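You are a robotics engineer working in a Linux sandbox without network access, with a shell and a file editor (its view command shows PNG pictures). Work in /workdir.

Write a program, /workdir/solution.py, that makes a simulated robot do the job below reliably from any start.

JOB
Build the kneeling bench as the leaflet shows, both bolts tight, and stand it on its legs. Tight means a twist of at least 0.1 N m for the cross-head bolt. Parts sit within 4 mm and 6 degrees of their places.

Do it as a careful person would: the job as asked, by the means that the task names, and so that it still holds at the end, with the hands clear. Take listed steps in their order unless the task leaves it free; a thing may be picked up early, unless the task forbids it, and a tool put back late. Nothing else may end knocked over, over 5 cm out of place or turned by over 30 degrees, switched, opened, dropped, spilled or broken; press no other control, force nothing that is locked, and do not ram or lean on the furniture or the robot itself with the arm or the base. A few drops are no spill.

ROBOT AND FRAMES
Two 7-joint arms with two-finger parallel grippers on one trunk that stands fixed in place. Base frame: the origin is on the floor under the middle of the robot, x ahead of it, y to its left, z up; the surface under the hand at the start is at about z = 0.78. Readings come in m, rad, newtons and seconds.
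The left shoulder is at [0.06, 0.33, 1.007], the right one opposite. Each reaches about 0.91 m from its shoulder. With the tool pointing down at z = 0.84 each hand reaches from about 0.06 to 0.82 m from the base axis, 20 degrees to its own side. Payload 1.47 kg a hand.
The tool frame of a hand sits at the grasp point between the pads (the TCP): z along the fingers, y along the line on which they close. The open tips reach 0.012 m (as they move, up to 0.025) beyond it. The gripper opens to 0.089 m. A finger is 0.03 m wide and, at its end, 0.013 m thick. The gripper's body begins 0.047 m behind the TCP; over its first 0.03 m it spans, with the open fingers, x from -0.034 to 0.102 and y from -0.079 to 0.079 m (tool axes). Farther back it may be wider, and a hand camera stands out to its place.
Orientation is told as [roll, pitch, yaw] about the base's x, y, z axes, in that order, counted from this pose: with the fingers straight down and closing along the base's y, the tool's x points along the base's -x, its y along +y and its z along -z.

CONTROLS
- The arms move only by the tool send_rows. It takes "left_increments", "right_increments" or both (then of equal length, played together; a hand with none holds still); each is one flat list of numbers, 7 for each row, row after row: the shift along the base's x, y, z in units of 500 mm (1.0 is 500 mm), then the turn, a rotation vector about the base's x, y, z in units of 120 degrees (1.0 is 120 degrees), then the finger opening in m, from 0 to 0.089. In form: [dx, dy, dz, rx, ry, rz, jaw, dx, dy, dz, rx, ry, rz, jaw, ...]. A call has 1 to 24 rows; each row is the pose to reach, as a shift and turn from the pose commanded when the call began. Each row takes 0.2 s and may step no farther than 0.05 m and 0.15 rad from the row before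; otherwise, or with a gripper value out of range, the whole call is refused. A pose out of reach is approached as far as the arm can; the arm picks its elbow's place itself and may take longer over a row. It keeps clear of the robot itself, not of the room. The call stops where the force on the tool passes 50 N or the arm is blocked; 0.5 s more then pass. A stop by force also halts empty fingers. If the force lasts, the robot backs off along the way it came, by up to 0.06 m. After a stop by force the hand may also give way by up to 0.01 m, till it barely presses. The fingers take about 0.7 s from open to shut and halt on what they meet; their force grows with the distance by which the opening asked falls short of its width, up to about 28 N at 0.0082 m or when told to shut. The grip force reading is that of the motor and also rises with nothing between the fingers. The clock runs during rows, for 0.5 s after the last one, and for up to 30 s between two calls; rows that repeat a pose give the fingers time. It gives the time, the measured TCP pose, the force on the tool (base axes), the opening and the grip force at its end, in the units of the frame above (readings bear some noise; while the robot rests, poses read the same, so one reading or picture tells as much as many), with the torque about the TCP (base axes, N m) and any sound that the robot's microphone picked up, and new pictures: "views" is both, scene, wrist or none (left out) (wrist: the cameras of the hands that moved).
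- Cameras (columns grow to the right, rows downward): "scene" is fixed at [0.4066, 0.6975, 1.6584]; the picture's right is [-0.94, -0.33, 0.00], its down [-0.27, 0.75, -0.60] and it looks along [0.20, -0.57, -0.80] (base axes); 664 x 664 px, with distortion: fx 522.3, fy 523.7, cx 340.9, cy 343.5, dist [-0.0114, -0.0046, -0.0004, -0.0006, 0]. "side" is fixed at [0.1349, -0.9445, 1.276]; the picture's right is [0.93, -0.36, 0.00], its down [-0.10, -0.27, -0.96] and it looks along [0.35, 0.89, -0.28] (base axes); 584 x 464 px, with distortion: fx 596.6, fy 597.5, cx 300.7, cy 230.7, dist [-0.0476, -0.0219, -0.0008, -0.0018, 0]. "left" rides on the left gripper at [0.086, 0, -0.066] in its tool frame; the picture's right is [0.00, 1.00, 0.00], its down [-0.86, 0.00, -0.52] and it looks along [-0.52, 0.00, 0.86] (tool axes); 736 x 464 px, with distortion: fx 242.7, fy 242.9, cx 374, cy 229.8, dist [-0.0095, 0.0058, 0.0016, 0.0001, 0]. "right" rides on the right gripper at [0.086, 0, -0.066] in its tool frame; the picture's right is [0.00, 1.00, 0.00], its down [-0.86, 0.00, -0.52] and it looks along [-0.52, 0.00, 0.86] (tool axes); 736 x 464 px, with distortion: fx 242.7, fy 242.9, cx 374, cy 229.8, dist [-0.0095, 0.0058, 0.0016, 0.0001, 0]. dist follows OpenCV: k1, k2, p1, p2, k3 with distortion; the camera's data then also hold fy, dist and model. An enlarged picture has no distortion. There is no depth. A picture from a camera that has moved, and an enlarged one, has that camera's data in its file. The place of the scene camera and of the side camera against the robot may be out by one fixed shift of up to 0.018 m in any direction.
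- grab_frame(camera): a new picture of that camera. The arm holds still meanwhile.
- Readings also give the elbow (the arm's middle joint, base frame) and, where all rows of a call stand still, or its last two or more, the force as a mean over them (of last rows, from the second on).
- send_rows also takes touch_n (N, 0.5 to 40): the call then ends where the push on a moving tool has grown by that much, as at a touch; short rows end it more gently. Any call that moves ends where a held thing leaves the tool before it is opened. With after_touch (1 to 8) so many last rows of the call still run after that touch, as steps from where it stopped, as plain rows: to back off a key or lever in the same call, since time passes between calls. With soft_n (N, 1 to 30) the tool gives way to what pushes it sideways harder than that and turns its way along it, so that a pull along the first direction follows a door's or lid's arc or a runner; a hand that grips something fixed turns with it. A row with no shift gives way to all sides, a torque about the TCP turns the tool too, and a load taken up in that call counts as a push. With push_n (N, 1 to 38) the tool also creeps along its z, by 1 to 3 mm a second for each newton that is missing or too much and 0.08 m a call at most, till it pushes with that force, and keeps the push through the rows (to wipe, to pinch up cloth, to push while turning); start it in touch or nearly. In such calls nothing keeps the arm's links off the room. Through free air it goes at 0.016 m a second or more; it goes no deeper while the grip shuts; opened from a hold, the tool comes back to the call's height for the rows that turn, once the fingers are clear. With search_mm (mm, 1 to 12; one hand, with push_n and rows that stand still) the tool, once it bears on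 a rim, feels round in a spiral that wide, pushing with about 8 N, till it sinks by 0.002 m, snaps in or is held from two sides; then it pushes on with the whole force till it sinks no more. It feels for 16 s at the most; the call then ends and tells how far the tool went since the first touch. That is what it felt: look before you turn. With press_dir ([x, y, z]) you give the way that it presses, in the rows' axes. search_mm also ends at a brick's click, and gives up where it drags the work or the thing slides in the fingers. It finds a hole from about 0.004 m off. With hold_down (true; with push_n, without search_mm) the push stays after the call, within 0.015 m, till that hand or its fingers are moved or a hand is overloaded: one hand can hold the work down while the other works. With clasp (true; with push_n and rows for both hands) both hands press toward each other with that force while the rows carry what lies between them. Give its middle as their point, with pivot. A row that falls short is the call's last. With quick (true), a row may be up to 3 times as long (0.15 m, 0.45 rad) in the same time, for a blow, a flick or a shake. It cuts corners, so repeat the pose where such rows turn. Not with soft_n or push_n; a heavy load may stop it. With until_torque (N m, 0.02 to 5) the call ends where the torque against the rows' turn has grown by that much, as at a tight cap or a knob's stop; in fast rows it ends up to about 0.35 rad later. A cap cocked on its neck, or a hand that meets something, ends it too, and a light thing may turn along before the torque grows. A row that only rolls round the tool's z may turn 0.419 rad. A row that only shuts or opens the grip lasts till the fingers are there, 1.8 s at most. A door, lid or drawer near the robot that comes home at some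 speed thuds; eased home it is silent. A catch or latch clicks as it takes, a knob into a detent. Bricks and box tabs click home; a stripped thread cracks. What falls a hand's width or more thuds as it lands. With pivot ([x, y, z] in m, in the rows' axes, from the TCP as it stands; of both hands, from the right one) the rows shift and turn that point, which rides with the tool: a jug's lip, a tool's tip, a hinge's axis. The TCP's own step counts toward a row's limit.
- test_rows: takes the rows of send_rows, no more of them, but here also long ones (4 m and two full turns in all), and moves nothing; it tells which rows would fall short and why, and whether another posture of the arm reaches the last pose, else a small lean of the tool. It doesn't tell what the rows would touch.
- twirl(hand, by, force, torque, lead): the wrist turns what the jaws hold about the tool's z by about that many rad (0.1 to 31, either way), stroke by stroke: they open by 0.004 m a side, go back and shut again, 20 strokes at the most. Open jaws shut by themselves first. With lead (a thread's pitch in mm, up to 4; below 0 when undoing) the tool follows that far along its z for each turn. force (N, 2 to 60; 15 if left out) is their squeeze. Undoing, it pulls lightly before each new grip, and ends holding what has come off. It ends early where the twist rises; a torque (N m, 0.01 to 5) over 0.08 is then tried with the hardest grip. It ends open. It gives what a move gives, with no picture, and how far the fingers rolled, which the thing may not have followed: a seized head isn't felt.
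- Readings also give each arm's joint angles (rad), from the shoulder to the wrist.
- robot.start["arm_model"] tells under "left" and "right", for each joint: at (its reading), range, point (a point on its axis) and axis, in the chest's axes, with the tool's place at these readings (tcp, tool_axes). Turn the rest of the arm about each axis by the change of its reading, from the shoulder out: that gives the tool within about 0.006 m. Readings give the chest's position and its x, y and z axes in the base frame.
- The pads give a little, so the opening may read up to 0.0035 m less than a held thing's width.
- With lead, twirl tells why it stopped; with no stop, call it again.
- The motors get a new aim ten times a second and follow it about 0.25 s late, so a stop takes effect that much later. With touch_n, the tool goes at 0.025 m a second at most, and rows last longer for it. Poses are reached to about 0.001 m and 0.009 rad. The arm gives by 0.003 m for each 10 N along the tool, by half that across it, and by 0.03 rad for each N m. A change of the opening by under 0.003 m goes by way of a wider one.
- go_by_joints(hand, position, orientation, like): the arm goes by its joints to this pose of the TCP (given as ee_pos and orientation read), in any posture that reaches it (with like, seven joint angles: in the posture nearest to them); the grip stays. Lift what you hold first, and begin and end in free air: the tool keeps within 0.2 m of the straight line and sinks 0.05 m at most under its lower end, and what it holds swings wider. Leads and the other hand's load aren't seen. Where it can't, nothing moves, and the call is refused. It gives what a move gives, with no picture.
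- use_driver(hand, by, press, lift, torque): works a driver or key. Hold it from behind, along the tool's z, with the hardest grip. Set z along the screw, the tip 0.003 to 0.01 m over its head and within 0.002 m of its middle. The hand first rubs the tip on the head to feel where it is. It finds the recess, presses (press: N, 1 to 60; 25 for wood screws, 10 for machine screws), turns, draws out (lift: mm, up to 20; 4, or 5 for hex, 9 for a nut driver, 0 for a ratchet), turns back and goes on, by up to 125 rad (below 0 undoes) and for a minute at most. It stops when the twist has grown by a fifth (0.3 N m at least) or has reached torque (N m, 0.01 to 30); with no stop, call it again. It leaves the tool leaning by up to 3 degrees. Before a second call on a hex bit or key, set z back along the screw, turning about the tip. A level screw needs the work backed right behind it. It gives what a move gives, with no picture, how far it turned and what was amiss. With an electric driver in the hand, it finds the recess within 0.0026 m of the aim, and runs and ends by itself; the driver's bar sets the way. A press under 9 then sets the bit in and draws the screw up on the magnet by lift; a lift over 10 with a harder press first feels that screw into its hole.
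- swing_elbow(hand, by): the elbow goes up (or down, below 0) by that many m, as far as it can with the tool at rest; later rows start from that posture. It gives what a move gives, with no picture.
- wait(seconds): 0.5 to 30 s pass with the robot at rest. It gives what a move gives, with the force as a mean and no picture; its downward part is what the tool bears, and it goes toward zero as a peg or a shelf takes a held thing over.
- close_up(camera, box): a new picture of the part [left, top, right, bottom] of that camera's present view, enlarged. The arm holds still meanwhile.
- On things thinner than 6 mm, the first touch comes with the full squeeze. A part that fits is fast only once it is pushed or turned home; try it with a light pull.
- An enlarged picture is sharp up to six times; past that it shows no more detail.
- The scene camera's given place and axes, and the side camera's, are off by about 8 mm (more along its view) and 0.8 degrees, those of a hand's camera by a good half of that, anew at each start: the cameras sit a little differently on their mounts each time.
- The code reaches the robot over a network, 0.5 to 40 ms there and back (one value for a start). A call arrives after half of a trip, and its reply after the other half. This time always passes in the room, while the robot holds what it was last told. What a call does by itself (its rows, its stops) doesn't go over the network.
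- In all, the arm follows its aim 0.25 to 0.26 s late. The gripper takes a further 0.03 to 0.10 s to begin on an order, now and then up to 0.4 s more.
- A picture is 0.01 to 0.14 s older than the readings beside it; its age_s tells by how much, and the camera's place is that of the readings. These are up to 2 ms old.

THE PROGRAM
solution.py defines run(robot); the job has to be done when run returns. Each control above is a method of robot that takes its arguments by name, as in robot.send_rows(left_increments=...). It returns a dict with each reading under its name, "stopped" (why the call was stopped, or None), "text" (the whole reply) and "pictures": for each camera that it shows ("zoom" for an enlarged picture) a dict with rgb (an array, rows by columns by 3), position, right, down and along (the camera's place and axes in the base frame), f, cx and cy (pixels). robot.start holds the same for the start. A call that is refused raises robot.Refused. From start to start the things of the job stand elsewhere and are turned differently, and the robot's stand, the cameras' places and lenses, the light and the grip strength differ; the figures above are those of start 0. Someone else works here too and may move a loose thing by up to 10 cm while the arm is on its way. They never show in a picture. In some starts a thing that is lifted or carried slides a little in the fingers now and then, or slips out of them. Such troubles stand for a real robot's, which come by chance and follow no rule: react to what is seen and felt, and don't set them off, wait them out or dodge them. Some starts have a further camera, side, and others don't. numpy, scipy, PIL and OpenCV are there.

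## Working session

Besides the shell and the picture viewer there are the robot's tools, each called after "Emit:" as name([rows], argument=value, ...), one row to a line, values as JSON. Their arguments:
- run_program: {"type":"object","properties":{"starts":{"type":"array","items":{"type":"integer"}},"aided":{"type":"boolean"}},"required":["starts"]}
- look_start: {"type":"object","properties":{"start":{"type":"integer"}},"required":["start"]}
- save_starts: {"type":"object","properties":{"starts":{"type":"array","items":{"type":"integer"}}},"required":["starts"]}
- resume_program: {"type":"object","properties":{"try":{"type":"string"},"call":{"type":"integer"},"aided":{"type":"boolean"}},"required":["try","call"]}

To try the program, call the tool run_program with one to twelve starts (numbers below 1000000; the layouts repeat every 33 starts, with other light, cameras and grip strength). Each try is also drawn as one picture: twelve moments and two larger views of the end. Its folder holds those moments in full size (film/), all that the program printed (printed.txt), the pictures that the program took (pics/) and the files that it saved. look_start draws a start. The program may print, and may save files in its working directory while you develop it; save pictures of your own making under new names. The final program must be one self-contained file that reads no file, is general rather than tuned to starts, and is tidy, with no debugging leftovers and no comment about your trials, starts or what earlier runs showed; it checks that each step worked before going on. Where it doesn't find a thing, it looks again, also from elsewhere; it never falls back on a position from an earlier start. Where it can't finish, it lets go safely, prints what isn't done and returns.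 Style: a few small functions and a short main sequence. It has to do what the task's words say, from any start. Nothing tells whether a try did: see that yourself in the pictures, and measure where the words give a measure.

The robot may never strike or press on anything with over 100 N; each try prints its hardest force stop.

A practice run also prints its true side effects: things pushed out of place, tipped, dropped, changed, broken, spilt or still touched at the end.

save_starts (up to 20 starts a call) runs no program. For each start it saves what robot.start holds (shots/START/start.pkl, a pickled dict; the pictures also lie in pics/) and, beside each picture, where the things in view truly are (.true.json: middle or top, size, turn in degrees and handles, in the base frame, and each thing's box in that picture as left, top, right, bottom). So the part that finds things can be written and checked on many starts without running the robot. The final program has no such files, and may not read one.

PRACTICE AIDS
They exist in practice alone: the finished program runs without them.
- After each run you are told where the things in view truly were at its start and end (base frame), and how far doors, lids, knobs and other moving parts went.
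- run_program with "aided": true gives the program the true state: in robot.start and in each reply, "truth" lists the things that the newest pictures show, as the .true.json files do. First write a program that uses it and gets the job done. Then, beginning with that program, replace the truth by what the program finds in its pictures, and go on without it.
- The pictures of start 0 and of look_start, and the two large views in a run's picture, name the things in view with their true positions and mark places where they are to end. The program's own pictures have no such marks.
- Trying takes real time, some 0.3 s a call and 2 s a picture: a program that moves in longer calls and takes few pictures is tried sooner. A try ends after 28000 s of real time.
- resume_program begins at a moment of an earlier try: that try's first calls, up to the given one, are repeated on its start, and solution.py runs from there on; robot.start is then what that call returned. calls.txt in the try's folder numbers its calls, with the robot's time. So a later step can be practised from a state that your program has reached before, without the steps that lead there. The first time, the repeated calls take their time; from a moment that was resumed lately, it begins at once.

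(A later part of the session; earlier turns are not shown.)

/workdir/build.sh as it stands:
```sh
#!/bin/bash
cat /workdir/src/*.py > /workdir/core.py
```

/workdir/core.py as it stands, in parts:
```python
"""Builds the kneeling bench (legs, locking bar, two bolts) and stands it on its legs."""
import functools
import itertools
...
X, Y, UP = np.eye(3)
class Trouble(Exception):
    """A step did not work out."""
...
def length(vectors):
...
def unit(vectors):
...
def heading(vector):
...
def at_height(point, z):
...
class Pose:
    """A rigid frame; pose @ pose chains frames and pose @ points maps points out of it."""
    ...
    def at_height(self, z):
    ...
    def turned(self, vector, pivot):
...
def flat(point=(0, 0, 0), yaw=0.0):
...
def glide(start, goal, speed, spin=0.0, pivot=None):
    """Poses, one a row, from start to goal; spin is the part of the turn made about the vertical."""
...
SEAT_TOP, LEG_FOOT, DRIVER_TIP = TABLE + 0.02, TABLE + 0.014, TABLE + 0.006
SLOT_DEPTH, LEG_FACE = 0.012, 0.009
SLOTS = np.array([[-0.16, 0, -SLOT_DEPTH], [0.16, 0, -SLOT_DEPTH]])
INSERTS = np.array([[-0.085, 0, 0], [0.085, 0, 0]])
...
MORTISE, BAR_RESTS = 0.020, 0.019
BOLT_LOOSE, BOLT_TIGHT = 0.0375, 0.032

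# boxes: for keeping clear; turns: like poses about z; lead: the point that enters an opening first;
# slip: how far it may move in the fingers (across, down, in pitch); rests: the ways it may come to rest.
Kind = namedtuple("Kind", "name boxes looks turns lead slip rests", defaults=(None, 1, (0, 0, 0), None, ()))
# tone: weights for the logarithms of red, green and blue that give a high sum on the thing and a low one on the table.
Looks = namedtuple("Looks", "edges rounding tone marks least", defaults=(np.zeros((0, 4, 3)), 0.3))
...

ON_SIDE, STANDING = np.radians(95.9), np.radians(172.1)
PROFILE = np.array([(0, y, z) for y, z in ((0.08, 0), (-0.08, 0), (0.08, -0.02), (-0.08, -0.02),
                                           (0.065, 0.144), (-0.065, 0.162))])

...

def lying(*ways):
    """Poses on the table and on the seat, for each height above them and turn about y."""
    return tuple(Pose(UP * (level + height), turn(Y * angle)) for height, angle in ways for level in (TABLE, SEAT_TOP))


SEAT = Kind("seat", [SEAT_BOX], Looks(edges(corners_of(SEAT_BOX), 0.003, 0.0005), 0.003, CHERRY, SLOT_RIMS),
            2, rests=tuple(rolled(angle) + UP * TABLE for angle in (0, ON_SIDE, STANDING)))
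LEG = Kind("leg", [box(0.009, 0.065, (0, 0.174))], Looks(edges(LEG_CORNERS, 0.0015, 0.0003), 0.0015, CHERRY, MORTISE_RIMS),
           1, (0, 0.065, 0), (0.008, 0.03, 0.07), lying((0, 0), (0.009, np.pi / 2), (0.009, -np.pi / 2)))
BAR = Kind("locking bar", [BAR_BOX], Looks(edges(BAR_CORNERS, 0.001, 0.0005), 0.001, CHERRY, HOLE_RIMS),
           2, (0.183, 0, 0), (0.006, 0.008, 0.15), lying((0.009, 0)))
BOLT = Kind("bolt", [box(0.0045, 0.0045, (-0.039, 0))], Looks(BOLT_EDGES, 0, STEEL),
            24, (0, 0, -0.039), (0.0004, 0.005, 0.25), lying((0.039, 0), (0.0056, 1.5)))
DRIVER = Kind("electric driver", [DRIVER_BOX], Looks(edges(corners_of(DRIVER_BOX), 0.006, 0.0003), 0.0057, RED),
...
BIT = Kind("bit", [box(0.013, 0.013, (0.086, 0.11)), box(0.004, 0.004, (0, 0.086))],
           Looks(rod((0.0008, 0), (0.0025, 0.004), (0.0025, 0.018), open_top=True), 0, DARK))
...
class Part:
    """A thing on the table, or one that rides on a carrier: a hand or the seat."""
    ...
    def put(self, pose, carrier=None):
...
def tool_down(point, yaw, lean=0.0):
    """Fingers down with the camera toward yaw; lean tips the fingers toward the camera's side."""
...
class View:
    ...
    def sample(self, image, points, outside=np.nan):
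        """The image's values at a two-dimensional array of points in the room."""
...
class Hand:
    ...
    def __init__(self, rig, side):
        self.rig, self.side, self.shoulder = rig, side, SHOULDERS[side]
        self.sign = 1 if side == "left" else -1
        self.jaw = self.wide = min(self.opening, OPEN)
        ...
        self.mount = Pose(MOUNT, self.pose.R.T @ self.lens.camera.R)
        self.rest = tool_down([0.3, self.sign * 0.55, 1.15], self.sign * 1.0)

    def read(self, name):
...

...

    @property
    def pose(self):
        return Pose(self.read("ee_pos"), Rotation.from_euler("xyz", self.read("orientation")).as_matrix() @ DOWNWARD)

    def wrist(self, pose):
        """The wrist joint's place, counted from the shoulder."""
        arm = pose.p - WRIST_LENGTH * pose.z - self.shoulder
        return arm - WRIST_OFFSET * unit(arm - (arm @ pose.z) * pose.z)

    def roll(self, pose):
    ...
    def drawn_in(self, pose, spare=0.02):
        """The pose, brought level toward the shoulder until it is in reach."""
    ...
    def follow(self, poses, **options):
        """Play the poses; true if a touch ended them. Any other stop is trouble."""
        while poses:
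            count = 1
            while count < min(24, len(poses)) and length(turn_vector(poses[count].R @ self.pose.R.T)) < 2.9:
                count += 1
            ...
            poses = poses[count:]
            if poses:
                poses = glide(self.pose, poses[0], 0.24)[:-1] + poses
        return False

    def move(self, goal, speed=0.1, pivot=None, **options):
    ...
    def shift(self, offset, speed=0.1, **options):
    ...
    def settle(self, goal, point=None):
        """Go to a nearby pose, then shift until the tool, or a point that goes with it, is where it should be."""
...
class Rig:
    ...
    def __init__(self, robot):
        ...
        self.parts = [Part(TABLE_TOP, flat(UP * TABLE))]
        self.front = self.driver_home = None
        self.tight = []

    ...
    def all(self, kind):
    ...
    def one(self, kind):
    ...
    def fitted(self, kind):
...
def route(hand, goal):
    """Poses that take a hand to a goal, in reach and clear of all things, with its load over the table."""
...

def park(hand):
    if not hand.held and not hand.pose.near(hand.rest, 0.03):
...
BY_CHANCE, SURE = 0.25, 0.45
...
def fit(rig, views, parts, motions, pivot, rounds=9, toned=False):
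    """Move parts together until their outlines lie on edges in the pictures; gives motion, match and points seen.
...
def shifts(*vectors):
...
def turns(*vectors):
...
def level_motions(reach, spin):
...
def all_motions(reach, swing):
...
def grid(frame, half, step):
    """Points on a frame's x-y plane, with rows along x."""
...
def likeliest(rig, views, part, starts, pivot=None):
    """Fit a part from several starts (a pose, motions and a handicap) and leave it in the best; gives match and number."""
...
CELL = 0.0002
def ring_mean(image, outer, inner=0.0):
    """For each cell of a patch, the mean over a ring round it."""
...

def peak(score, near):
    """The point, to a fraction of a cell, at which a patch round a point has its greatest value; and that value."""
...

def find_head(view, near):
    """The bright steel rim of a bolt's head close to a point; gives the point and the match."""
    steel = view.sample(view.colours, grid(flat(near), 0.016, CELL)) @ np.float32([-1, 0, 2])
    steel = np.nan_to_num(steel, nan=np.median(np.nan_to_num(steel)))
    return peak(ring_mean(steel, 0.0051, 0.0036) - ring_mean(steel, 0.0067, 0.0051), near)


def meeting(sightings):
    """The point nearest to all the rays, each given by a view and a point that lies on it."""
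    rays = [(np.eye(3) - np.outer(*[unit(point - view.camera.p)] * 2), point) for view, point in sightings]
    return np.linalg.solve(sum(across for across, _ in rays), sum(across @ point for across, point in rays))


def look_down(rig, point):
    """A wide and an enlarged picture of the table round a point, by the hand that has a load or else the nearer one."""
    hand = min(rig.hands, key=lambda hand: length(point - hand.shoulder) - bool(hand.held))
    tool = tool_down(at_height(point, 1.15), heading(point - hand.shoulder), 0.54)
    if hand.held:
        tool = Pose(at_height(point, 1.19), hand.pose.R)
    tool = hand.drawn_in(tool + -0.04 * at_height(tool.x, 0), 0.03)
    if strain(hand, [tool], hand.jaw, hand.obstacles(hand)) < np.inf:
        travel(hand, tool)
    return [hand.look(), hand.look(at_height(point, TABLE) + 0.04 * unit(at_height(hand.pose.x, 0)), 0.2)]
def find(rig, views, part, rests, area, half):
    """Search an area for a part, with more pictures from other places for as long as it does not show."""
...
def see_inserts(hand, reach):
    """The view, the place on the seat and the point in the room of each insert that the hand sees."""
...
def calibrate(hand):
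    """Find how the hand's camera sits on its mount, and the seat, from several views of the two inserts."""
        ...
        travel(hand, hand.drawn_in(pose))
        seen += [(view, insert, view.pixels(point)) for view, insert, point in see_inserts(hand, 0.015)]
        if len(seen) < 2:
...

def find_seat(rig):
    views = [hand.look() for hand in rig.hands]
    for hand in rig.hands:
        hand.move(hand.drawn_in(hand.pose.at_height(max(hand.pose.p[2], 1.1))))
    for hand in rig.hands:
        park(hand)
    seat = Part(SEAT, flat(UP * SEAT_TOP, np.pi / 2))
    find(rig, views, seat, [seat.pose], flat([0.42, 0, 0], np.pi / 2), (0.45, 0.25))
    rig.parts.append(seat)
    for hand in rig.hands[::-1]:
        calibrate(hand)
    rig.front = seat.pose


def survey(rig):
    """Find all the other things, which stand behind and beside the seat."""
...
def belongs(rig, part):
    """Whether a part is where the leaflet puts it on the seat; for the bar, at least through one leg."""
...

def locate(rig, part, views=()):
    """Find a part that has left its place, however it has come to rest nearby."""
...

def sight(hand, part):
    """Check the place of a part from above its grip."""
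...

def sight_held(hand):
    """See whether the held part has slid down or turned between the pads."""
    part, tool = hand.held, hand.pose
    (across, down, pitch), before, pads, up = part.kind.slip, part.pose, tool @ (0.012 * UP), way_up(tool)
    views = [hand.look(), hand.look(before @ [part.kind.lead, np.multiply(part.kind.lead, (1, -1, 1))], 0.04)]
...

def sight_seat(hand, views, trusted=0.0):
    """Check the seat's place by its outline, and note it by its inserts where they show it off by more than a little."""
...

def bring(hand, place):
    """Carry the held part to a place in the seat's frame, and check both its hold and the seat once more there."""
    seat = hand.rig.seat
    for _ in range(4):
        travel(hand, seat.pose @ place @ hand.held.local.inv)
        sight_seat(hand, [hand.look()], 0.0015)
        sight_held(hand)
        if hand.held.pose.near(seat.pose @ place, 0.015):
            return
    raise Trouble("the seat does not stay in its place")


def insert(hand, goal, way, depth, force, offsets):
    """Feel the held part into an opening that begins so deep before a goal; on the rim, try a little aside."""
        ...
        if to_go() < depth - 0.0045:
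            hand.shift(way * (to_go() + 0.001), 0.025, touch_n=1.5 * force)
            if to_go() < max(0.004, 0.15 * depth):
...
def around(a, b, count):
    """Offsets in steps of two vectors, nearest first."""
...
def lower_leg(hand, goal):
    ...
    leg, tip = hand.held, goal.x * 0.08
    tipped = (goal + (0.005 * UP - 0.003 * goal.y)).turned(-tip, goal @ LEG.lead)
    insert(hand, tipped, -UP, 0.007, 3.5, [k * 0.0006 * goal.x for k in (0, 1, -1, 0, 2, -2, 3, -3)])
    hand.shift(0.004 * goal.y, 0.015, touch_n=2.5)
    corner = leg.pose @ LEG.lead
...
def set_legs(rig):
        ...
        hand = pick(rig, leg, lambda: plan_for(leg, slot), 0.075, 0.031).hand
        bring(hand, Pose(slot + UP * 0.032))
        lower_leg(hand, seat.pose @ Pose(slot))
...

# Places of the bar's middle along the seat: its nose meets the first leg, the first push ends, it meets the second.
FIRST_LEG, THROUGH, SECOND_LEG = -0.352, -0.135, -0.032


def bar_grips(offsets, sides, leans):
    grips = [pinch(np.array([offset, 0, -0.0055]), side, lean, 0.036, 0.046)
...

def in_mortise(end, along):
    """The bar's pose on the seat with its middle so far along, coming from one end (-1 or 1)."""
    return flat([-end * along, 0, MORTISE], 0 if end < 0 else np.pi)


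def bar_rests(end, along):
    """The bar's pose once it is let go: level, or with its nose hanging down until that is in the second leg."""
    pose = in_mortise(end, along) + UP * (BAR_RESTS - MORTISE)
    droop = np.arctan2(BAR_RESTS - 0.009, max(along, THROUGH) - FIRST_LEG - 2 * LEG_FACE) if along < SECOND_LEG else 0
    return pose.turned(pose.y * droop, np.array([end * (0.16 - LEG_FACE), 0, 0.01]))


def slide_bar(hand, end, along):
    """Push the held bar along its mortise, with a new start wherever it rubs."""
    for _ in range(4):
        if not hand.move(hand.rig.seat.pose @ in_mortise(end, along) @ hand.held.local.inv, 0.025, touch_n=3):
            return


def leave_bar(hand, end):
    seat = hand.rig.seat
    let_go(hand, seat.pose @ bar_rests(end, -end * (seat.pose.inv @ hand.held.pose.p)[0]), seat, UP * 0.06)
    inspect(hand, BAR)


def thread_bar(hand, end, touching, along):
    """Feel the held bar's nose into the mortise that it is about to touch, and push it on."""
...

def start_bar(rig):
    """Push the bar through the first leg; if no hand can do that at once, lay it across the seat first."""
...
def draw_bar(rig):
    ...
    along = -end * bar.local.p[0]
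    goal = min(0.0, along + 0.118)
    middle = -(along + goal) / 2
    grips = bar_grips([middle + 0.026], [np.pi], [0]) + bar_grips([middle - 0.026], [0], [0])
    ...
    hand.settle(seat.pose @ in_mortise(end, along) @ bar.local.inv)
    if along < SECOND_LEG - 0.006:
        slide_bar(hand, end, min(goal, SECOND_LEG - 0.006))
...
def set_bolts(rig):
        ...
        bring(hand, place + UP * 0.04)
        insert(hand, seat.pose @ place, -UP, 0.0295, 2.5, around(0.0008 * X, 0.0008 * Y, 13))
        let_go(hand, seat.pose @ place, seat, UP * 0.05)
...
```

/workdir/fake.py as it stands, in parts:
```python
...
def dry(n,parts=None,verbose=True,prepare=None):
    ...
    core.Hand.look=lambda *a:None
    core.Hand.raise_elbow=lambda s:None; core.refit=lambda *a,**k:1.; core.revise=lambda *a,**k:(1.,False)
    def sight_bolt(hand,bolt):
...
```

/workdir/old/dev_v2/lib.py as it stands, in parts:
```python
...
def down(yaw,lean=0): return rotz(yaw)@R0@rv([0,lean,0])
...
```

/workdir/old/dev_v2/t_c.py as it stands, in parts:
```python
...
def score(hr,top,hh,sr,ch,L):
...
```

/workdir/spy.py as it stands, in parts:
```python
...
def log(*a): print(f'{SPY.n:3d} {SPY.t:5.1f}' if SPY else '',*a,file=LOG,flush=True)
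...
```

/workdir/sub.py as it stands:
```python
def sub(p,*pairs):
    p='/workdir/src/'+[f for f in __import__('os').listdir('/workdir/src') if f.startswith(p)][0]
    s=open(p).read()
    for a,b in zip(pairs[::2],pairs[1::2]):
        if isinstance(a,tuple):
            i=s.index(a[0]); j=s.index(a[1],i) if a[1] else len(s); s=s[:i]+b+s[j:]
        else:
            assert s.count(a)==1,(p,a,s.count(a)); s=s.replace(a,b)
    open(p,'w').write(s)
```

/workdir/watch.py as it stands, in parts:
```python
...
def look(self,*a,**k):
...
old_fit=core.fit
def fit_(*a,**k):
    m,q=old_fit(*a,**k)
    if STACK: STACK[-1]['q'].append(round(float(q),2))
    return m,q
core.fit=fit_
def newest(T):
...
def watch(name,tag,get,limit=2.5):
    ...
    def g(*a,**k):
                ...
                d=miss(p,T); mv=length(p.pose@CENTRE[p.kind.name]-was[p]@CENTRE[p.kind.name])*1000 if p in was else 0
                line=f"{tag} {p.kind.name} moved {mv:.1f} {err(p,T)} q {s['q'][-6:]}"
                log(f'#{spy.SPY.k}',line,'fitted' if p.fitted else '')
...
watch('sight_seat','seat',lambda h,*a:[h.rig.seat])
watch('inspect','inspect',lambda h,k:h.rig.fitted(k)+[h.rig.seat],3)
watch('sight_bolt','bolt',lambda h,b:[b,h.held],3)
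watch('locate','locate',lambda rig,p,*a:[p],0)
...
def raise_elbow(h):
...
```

```bash
cd /workdir; python - <<'E'
from sub import sub
sub('c',
"        self.rest = tool_down([0.3, self.sign * 0.55, 1.15], self.sign * 1.0)\n","",
"    def wrist(self, pose):",'''    @property
    def rest(self):
        """A pose beside the work, and no farther out than need be."""
        out = np.clip(0.6 + self.sign * self.rig.front.p[1], 0.42, 0.55)
        return tool_down([0.3, self.sign * out, 1.15], self.sign * 1.0)

    def wrist(self, pose):''',
'''        while poses:
            count = 1
''','''        while poses:
            poses, count = glide(self.pose, poses[0], 0.245)[:-1] + poses, 1
''',
'''            if poses:
                poses = glide(self.pose, poses[0], 0.24)[:-1] + poses
''','',
"        self.front = self.driver_home = None\n        self.tight = []","        self.front, self.driver_home, self.tight = flat([0.42, 0, SEAT_TOP], np.pi / 2), None, []")
sub('d',("def park(",None),'''def fly(hand, goal):
    """Follow a route in stretches with the elbow up, where it is clear of the table and close to the body."""
    poses = route(hand, goal)
    summit = len(poses) - np.argmax([round(pose.p[2], 3) for pose in poses[::-1]] or [0])
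    stops = sorted({*np.linspace(0, summit, summit // 11 + 2).astype(int), len(poses)})
    for start, end in zip(stops, stops[1:]):
        hand.raise_elbow()
        hand.follow(poses[start:end])


def park(hand):
    if not hand.held and not hand.pose.near(hand.rest, 0.03):
        fly(hand, hand.rest)


def travel(hand, goal):
    park(hand.other)
    fly(hand, goal)
''')
sub('b',"\n\nON_SIDE, STANDING",'''# Places of the bar's middle along the seat: its nose meets the first leg, the first push ends, it meets the second.
FIRST_LEG, THROUGH, SECOND_LEG = -0.352, -0.135, -0.032
ON_SIDE, STANDING''',
"def lying(",'''def in_mortise(end, along):
    """The bar's pose on the seat with its middle so far along, coming from one end (-1 or 1)."""
    return flat([-end * along, 0, MORTISE], 0 if end < 0 else np.pi)


def bar_rests(end, along):
    """The bar's pose once it is let go: level in both legs, else with its longer end hanging down."""
    pose, inside = in_mortise(end, along) + UP * (BAR_RESTS - MORTISE), along - FIRST_LEG - 2 * LEG_FACE
    if along < -0.169:
        return pose.turned(pose.y * -min(0.11, 0.03 / (0.366 - inside)), np.array([end * (0.16 + LEG_FACE), 0, 0.01]))
    return pose.turned(pose.y * 0.01 / inside * (along < SECOND_LEG), np.array([end * (0.16 - LEG_FACE), 0, 0.01]))


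def lying(''',
"# boxes: for keeping clear; turns: like poses about z; lead: the point that enters an opening first;\n# slip: how far it may move in the fingers (across, down, in pitch); rests: the ways it may come to rest.\nKind = namedtuple(\"Kind\", \"name boxes looks turns lead slip rests\", defaults=(None, 1, (0, 0, 0), None, ()))",
"# boxes: for keeping clear; turns: like poses about z; lead: the point that enters an opening first;\n# slip: how far it may move in the fingers (across, down, in pitch); rests: the ways it may lie about;\n# nests: the poses that it can keep in the bench, in the seat's frame.\nKind = namedtuple(\"Kind\", \"name boxes looks turns lead slip rests nests\", defaults=(None, 1, (0, 0, 0), None, (), ()))",
"(0.009, -np.pi / 2)))","(0.009, -np.pi / 2)),\n           [pose for slot in SLOTS for pose in (Pose(slot), Pose(slot + UP * SLOT_DEPTH), *(\n               Pose(slot).turned(side * 0.092 * X, slot - side * Y * 0.065) for side in (-1, 1)))])",
"lying((0.009, 0)))","lying((0.009, 0)),\n           [bar_rests(end, along) for end in (-1, 1) for along in np.arange(-0.336, 0.005, 0.012)])",
"(0.0056, 1.5)))","(0.0056, 1.5)),\n            [Pose(insert + UP * height) for insert in INSERTS for height in (BOLT_LOOSE, 0.05, 0.067)])")
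sub('f',
("def peak(","def find_head("),'''def peak(score, near, reach):
    """The point within reach, to a fraction of a cell, at which a patch round a point is greatest; and that value."""
    rim = len(score) // 2 - round(reach / CELL)
    i, j = np.add(np.unravel_index(np.argmax(score[rim:-rim, rim:-rim]), np.array(score.shape) - 2 * rim), rim)
    fine = [0.5 * (a - c) / min(a - 2 * b + c, -1e-9) for a, b, c in (score[i - 1:i + 2, j], score[i, j - 1:j + 2])]
    return near + [*((np.array([i, j]) + np.clip(fine, -1, 1) - len(score) // 2) * CELL), 0], score[i, j]


def patch(view, near, reach):
    """The colours on a level grid round a point."""
    colours = view.sample(view.rgb.astype(np.float32), grid(flat(near), reach + 0.009, CELL))
    return np.where(np.isnan(colours), np.median(view.rgb, axis=(0, 1)).astype(np.float32), colours)


def find_insert(view, near, reach):
    """A brass ring round a dark hole, within reach of a point; gives the point and the match."""
    red, green, blue = patch(view, near, reach).transpose(2, 0, 1)
    light, yellow = np.log(red + green + blue + 30), (green - blue) / (red + 20)
    ring = ring_mean(yellow, 0.0064, 0.0048) - ring_mean(yellow, 0.0080, 0.0064)
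    dark = ring_mean(light, 0.0062, 0.0042) - ring_mean(light, 0.0027)
    return peak(ring * np.clip(dark, 0, 0.6) / 0.6, near, reach)


''',
("def find_head(","def look_down("),'''def find_head(view, near):
    """The bright steel rim of a bolt's head close to a point; gives the point and the match."""
    steel = np.log(patch(view, near, 0.012) + 6) @ np.float32([-1, 0, 2])
    return peak(ring_mean(steel, 0.0051, 0.0036) - ring_mean(steel, 0.0067, 0.0051), near, 0.012)


def find_hole(view, near):
    """The dark hole in the tool block close to a point; gives the point and the match."""
    light = np.log(patch(view, near, 0.02).sum(2) + 30)
    return peak(ring_mean(light, 0.0075, 0.005) - ring_mean(light, 0.004), near, 0.02)


def meeting(views, finder, near, least):
    """The point at which the rays meet on which several views show a feature."""
    rays = [(np.eye(3) - np.outer(*[unit(point - view.camera.p)] * 2), point)
            for view in views for point, match in [finder(view, near)] if match > least]
    if len(rays) < 2:
        raise Trouble("the place for the driver's tip is not to be seen")
    return np.linalg.solve(sum(across for across, _ in rays), sum(across @ point for across, point in rays))


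''',
"see_inserts(hand, 0.015)","see_inserts(hand, 0.022)",
("def find_seat(","def survey("),'''def find_seat(rig):
    views = [hand.look() for hand in rig.hands]
    for hand in rig.hands:
        hand.move(hand.drawn_in(hand.pose.at_height(max(hand.pose.p[2], 1.1))))
    seat = Part(SEAT, rig.front)
    find(rig, views, seat, [seat.pose], rig.front, (0.45, 0.25))
    rig.parts.append(seat)
    rig.front = seat.pose
    for hand in rig.hands[::-1]:
        calibrate(hand)


''',
("def locate(","def sight("),'''def find_in_bench(rig, views, part, reach, least):
    """Try the poses that a part can keep in the bench, within reach of its last place; true if it is in one."""
    seat, before = rig.seat, part.pose
    nests = [seat.pose @ nest for nest in part.kind.nests if length(seat.pose @ nest.p - before.p) < reach]
    play = np.r_[shifts(seat.pose.x * (0.007 if part.kind is BAR else 0.002), seat.pose.y * 0.002), turns(UP * 0.015)]
    match, number = likeliest(rig, views, part, [(nest, play, 0) for nest in nests or [before]])
    if match < least:
        part.put(before, part.carrier)
    else:
        part.put(nests[number] if nests and part.kind is LEG else part.pose)
        part.put(part.pose, seat if belongs(rig, part) else None)
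    return match >= least


def locate(rig, part, views=()):
    """Find a part that has left its place, however it has come to rest nearby."""
    part.lost, area = True, flat(part.middle, heading(rig.front.x))
    views = [*views, *(view for side in (0.07, -0.07) for view in look_down(rig, area @ (side * X)))]
    if not (part.kind.nests and find_in_bench(rig, views, part, 0.1, SURE + 0.08)):
        rests = [flat(yaw=heading(part.pose.x)) @ rest for rest in part.kind.rests]
        find(rig, views, part, [part.pose] + rests, area, 0.2)
        if part.kind is not SEAT:
            likeliest(rig, views, part, [(part.pose, level_motions(0.003, 0.003 / part.size), 0),
                                         (part.pose, all_motions(0.015, 0.02 / part.size), 0.05)])
        part.put(part.pose, rig.seat if belongs(rig, part) else None)
    part.lost = False


''',
("def sight_seat(",None),'''def seat_stays(hand):
    """Whether the seat still looks best where it is thought to be."""
    rig, views = hand.rig, [hand.look()]
    here, near = (fit(rig, views, [rig.seat] + rig.fitted(LEG), level_motions(reach, 5 * reach), rig.seat.middle)[1]
                  for reach in (0.001, 0.012))
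    return here > max(near - 0.04, SURE - 0.05)


def sight_seat(hand, views):
    """Check the seat's place by its outline and, where they show, by its inserts."""
    rig, seat = hand.rig, hand.rig.seat
    motion, match, _ = fit(rig, views, [seat] + rig.fitted(LEG), level_motions(0.01, 0.05), seat.middle, 10)
    if match < SURE:
        return locate(rig, seat, views)
    seat.put(motion @ seat.pose)
    seen = see_inserts(hand, 0.005)
    if len(seen) == 2:
        seat.put(flat(at_height((seen[0][2] + seen[1][2]) / 2, SEAT_TOP), heading(seen[1][2] - seen[0][2])))
    elif seen:
        seat.put(seat.pose + (seen[0][2] - seat.pose @ seen[0][1]))


def inspect(hand, kind=None):
    """Look the work over from above: where the seat is, and whether the parts of a kind sit as they should."""
    rig, seat = hand.rig, hand.rig.seat
    for _ in range(3):
        before = seat.pose
        tool = tool_down(before @ [0.02 * hand.sign, 0.03, 0.27], heading(-before.y), 0.25)
        travel(hand, hand.drawn_in(Pose(tool.p + UP * 0.07, hand.pose.R) if hand.held else tool))
        views = [hand.look(), hand.look(before @ (INSERTS + UP * 0.03), 0.03)]
        sight_seat(hand, views)
        if seat.pose.near(before, 0.012):
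            break
    for part in rig.fitted(kind):
        if not find_in_bench(rig, views, part, 0.04, SURE):
            locate(rig, part, views)


def sight_bit(hand):
    """Three pictures from side to side round the held driver's tip, which show its bit against a changing ground."""
    rig, driver, tool, views = hand.rig, hand.held, hand.pose, []
    for side in (-0.038, 0.038, 0):
        hand.move(hand.drawn_in(tool + (side * tool.y - 0.012 * at_height(tool.x, 0)), 0.002))
        views.append(hand.look(driver.pose.p, 0.055))
    blend = copy.copy(views[-1])
    blend.colours = np.median([view.colours for view in views], axis=0)
    motion, match, _ = fit(rig, [blend], rig.all(BIT), turns(tool.y * 0.05, tool.x * 0.02), hand.pose.p, toned=True)
    if match > 0.2:
        driver.put(motion @ driver.pose, hand)
    return views


def sight_bolt(hand, bolt):
    bolt.put(Pose(meeting(sight_bit(hand), find_head, bolt.pose.p, 0.5) + UP * 0.0018, bolt.pose.R), hand.rig.seat)
''')
sub('a',"import functools","import copy\nimport functools")
sub('g',
("def bring(","def insert("),'''def bring(hand, place):
    """Carry the held part to a place in the seat's frame, and check both the seat and the hold once more there."""
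    seat = hand.rig.seat
    travel(hand, seat.pose @ place @ hand.held.local.inv)
    if not seat_stays(hand):
        inspect(hand)
        travel(hand, seat.pose @ place @ hand.held.local.inv)
    sight_held(hand)


''',
"def insert(hand, goal, way, depth, force, offsets):","def insert(hand, goal, way, depth, offsets, force, firm):",
"touch_n=1.5 * force)","touch_n=firm)",
"    tipped = (goal + (0.005 * UP - 0.003 * goal.y))","    tipped = (goal + (0.005 * UP - 0.007 * goal.y))",
"insert(hand, tipped, -UP, 0.007, 3.5, [k * 0.0006 * goal.x for k in (0, 1, -1, 0, 2, -2, 3, -3)])\n    hand.shift(0.004 * goal.y,","insert(hand, tipped, -UP, 0.007, [k * 0.0006 * goal.x for k in (0, 1, -1, 0, 2, -2, 3, -3)], 3.5, 5)\n    hand.shift(0.011 * goal.y,",
"Pose(slot + UP * 0.032)","Pose(slot + UP * 0.042)",
("# Places of the bar's middle","def bar_grips("),"",
("def in_mortise(","def slide_bar("),"",
"0.025, touch_n=3):\n            return","0.025, touch_n=2.5):\n            return",
("def thread_bar(","def start_bar("),'''def thread_bar(hand, end, touching):
    """Feel the held bar's nose into the mortise that it is about to touch."""
    entered = hand.rig.seat.pose @ in_mortise(end, touching + 0.014)
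    sight_held(hand)
    insert(hand, entered, entered.x, 0.014, around(0.003 * UP, 0.003 * entered.y, 5), 2.5, 2.5)


''',
"    sight_held(hand)\n    thread_bar(hand, end, FIRST_LEG, THROUGH)\n","    thread_bar(hand, end, FIRST_LEG)\n    slide_bar(hand, end, THROUGH)\n",
"    goal = min(0.0, along + 0.118)\n","    goal = min(along + 0.118, 0.0 if along > THROUGH - 0.005 else SECOND_LEG - 0.01)\n",
("    if along < SECOND_LEG - 0.006:","    leave_bar(hand, end)\n\n\ndef fit_bar"),'''    if along < SECOND_LEG + 0.004 < goal:
        slide_bar(hand, end, SECOND_LEG - 0.008)
        thread_bar(hand, end, SECOND_LEG)
    slide_bar(hand, end, goal)
    if goal == 0 and length(bar.pose.p - seat.pose @ in_mortise(end, goal).p) < 0.004:
        hand.settle(seat.pose @ bar_rests(end, goal) @ bar.local.inv + UP * 0.0005)
''',
"-UP, 0.0295, 2.5, around(0.0008 * X, 0.0008 * Y, 13))","-UP, 0.0295, around(0.0008 * X, 0.0008 * Y, 13), 2.5, 4)",
"    sight_held(hand)\n    insert(hand, home, -UP, 0.064, 3.5, around(0.002 * X, 0.002 * Y, 13))",
"    sight_held(hand)\n    hole = meeting(sight_bit(hand), find_hole, home @ (0.064 * UP), 0.25)\n    rig.driver_home = home = Pose(at_height(hole, DRIVER_TIP), home.R)\n    insert(hand, home, -UP, 0.064, around(0.002 * X, 0.002 * Y, 13), 3.5, 5)")
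s=open('watch.py').read()
s=s.replace("    m,q=old_fit(*a,**k)\n","    m,q,n=old_fit(*a,**k)\n").replace("    return m,q\n","    return m,q,n\n")
s=s.replace("watch('sight_bolt'","watch('seat_stays','stays',lambda h,*a:[h.rig.seat])\nwatch('sight_bit','bit',lambda h:[h.held],3)\nwatch('sight_bolt'").replace("lambda h,k:h.rig.fitted(k)","lambda h,k=None:h.rig.fitted(k)")
s=s.replace("q {s['q'][-6:]}","q {s['q'][:2]} max {max(s['q'],default=0)}")
open('watch.py','w').write(s)
s=open('fake.py').read()
s=s.replace("core.revise=lambda *a,**k:(1.,False)","core.seat_stays=lambda h:True; core.find_in_bench=lambda *a:True; core.sight_bit=lambda h:0; core.meeting=lambda v,f,near,l:near")
open('fake.py','w').write(s)
E
./build.sh; export OMP_NUM_THREADS=1; python fake.py 0 1 2 3 4 5 6 7 8 9 > /tmp/a.txt & python fake.py 10 11 12 13 14 15 16 17 18 19 > /tmp/b.txt; wait; cat /tmp/a.txt /tmp/b.txt | cut -c1-300
```

```text
0 ok t=473 calls=243 cpu=16 
1 ok t=497 calls=255 cpu=17 
2 ok t=489 calls=253 cpu=15 
3 ok t=488 calls=252 cpu=11 
4 ok t=460 calls=240 cpu=10 
5 ok t=483 calls=254 cpu=15 
6 ok t=489 calls=256 cpu=12 
7 ok t=478 calls=248 cpu=9 
8 ok t=474 calls=247 cpu=13 
9 ok t=473 calls=245 cpu=11 
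10 ok t=468 calls=243 cpu=12 
11 ok t=470 calls=244 cpu=16 
12 ok t=487 calls=252 cpu=15 
13 ok t=480 calls=246 cpu=11 
14 ok t=496 calls=258 cpu=16 
15 ok t=492 calls=255 cpu=15 
16 ok t=482 calls=248 cpu=12 
17 ok t=498 calls=256 cpu=13 
18 ok t=488 calls=251 cpu=10 
19 ok t=453 calls=236 cpu=12 
```

```bash
cd /workdir; ls; cat build.sh; cat solution.py; wc -l src/*.py; cat watch.py
```

```text
__pycache__
build.sh
core.py
exp_tight.py
fake.py
lay.py
mont.py
old
pics
recs.py
runs
shots
solution.py
spy.py
src
start0
stubs.py
sub.py
t_a.py
t_conf.py
t_d2.py
t_drv.py
t_h2.py
t_head.py
t_held.py
t_leg.py
t_pres.py
t_q.py
t_s3.py
t_seat2.py
t_survey.py
watch.py
x0.npy
#!/bin/bash
cat /workdir/src/*.py > /workdir/core.py
import sys; sys.path.insert(0,'/workdir')
import watch
watch.with_twist()
from spy import run
  132 src/a_geometry.py
  143 src/b_parts.py
  255 src/c_robot.py
  130 src/d_plan.py
  190 src/e_fit.py
  272 src/f_sight.py
  422 src/g_steps.py
   71 src/h_main.py
 1615 total
"""logging-only wrappers round the perception"""
import spy,core,builtins
from spy import *
STACK=[]
old_look=Hand.look
def look(self,*a,**k):
    v=old_look(self,*a,**k)
    for s in STACK: s['views'].append(v); s['truth']=list(spy.SPY.truth)+s['truth']
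    return v
Hand.look=look
old_fit=core.fit
def fit_(*a,**k):
    m,q,n=old_fit(*a,**k)
    if STACK: STACK[-1]['q'].append(round(float(q),2))
    return m,q,n
core.fit=fit_
def newest(T):
    out=[]
    for t in T:
        if not any(o['name']==t['name'] and length(np.subtract(o['centre'],t['centre']))<.02 for o in out): out.append(t)
    return out
def watch(name,tag,get,limit=2.5):
    f=getattr(core,name)
    def g(*a,**k):
        hand=a[0] if isinstance(a[0],Hand) else None; rig=hand.rig if hand else a[0]
        s=dict(views=[v for x in a if isinstance(x,list) for v in x],truth=list(spy.SPY.truth) if any(isinstance(x,list) for x in a) else [],q=[]); b=state(rig); STACK.append(s)
        was={p:p.pose for p in rig.parts}; parts=get(*a) if name not in('survey','find_seat') else None
        try: return f(*a,**k)
        finally:
            STACK.pop(); T=newest(s['truth']); parts=get(*a) if parts is None else parts
            record(tag,rig,hand,parts[0] if parts and name!='survey' else None,s['views'],b,T)
            for p in parts:
                d=miss(p,T); mv=length(p.pose@CENTRE[p.kind.name]-was[p]@CENTRE[p.kind.name])*1000 if p in was else 0
                line=f"{tag} {p.kind.name} moved {mv:.1f} {err(p,T)} q {s['q'][:2]} max {max(s['q'],default=0)}"
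                log(f'#{spy.SPY.k}',line,'fitted' if p.fitted else '')
                if d is not None and length(d)>limit: print(f'#{spy.SPY.k}',line[:95])
    setattr(core,name,g)
watch('find_seat','findseat',lambda rig:rig.all(SEAT))
watch('survey','survey',lambda rig:[p for p in rig.parts if p.kind.name in NAMES],3)
watch('sight','sight',lambda h,p:[p])
watch('sight_held','held',lambda h:[h.held],3.5)
watch('sight_seat','seat',lambda h,*a:[h.rig.seat])
watch('inspect','inspect',lambda h,k=None:h.rig.fitted(k)+[h.rig.seat],3)
watch('seat_stays','stays',lambda h,*a:[h.rig.seat])
watch('sight_bit','bit',lambda h:[h.held],3)
watch('sight_bolt','bolt',lambda h,b:[b,h.held],3)
watch('locate','locate',lambda rig,p,*a:[p],0)
trace('lower_leg','close_on','let_go','insert','drive','lean_on','roll_bench','relay','recover','back_away','put_driver_back')

TROUBLES=[0]; T0=time.time(); LIMIT=[4,2600]
class Abort(Exception): pass
def print_(*a):
    builtins.print(*[str(x)[:130] for x in a]); log('PRINT',*a); TROUBLES[0]+=1
    if sys.exc_info()[1]:
        log([f.name for f in traceback.extract_tb(sys.exc_info()[2]) if f.name!='g'])
        if TROUBLES[0]>=LIMIT[0] or time.time()-T0>LIMIT[1]: raise Abort()
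core.print=print_
old_raise=Hand.raise_elbow
def raise_elbow(h):
    n,e,p=spy.SPY.n,h.read('elbow'),h.pose; old_raise(h)
    if spy.SPY.n>n: log('  elbow',h.side,e,h.read('elbow'),'tool moved',length(h.pose.p-p.p).round(4),h.rig.reading['stopped'])
Hand.raise_elbow=raise_elbow
def measure_twist(rig):
    for b in rig.all(BOLT):
        plan=choose(rig,b,[pinch(-0.0033*UP,0,0,.011,.024)],.05); h=plan.hand; h.jaw=.024
        g=(plan.ways[0][0]@plan.grip.pose).at_height(.8288+FINGERTIP)
        travel(h,g+UP*.05); h.look(); y0=true_of(b)['yaw']
        h.settle(g+UP*.01); h.move(g,.02,touch_n=4); h.grip(0); r=rig.call('wait',seconds=2.); m0=r[h.side+'_moment'][2]; a0=tool_yaw(h.pose); out=[]
        for k in range(7):
            h.follow([h.pose.turned(-UP*.02*(j+1),h.pose.p) for j in range(2)]); r=rig.call('wait',seconds=1.); h.look(); m=r[h.side+'_moment'][2]-m0
            out.append(f"{np.degrees(wrap(a0-tool_yaw(h.pose))):.0f}/{y0-true_of(b)['yaw']:.0f}/{m:.2f}")
        builtins.print('twist hand/bolt/Nm',h.opening,*out)
        h.grip(.024); h.shift(UP*.06)
def with_twist():
    S=list(core.STEPS); done=[]
    S.insert(5,('twist',lambda rig:done or (done.append(1),measure_twist(rig)))); core.STEPS=tuple(S)
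```

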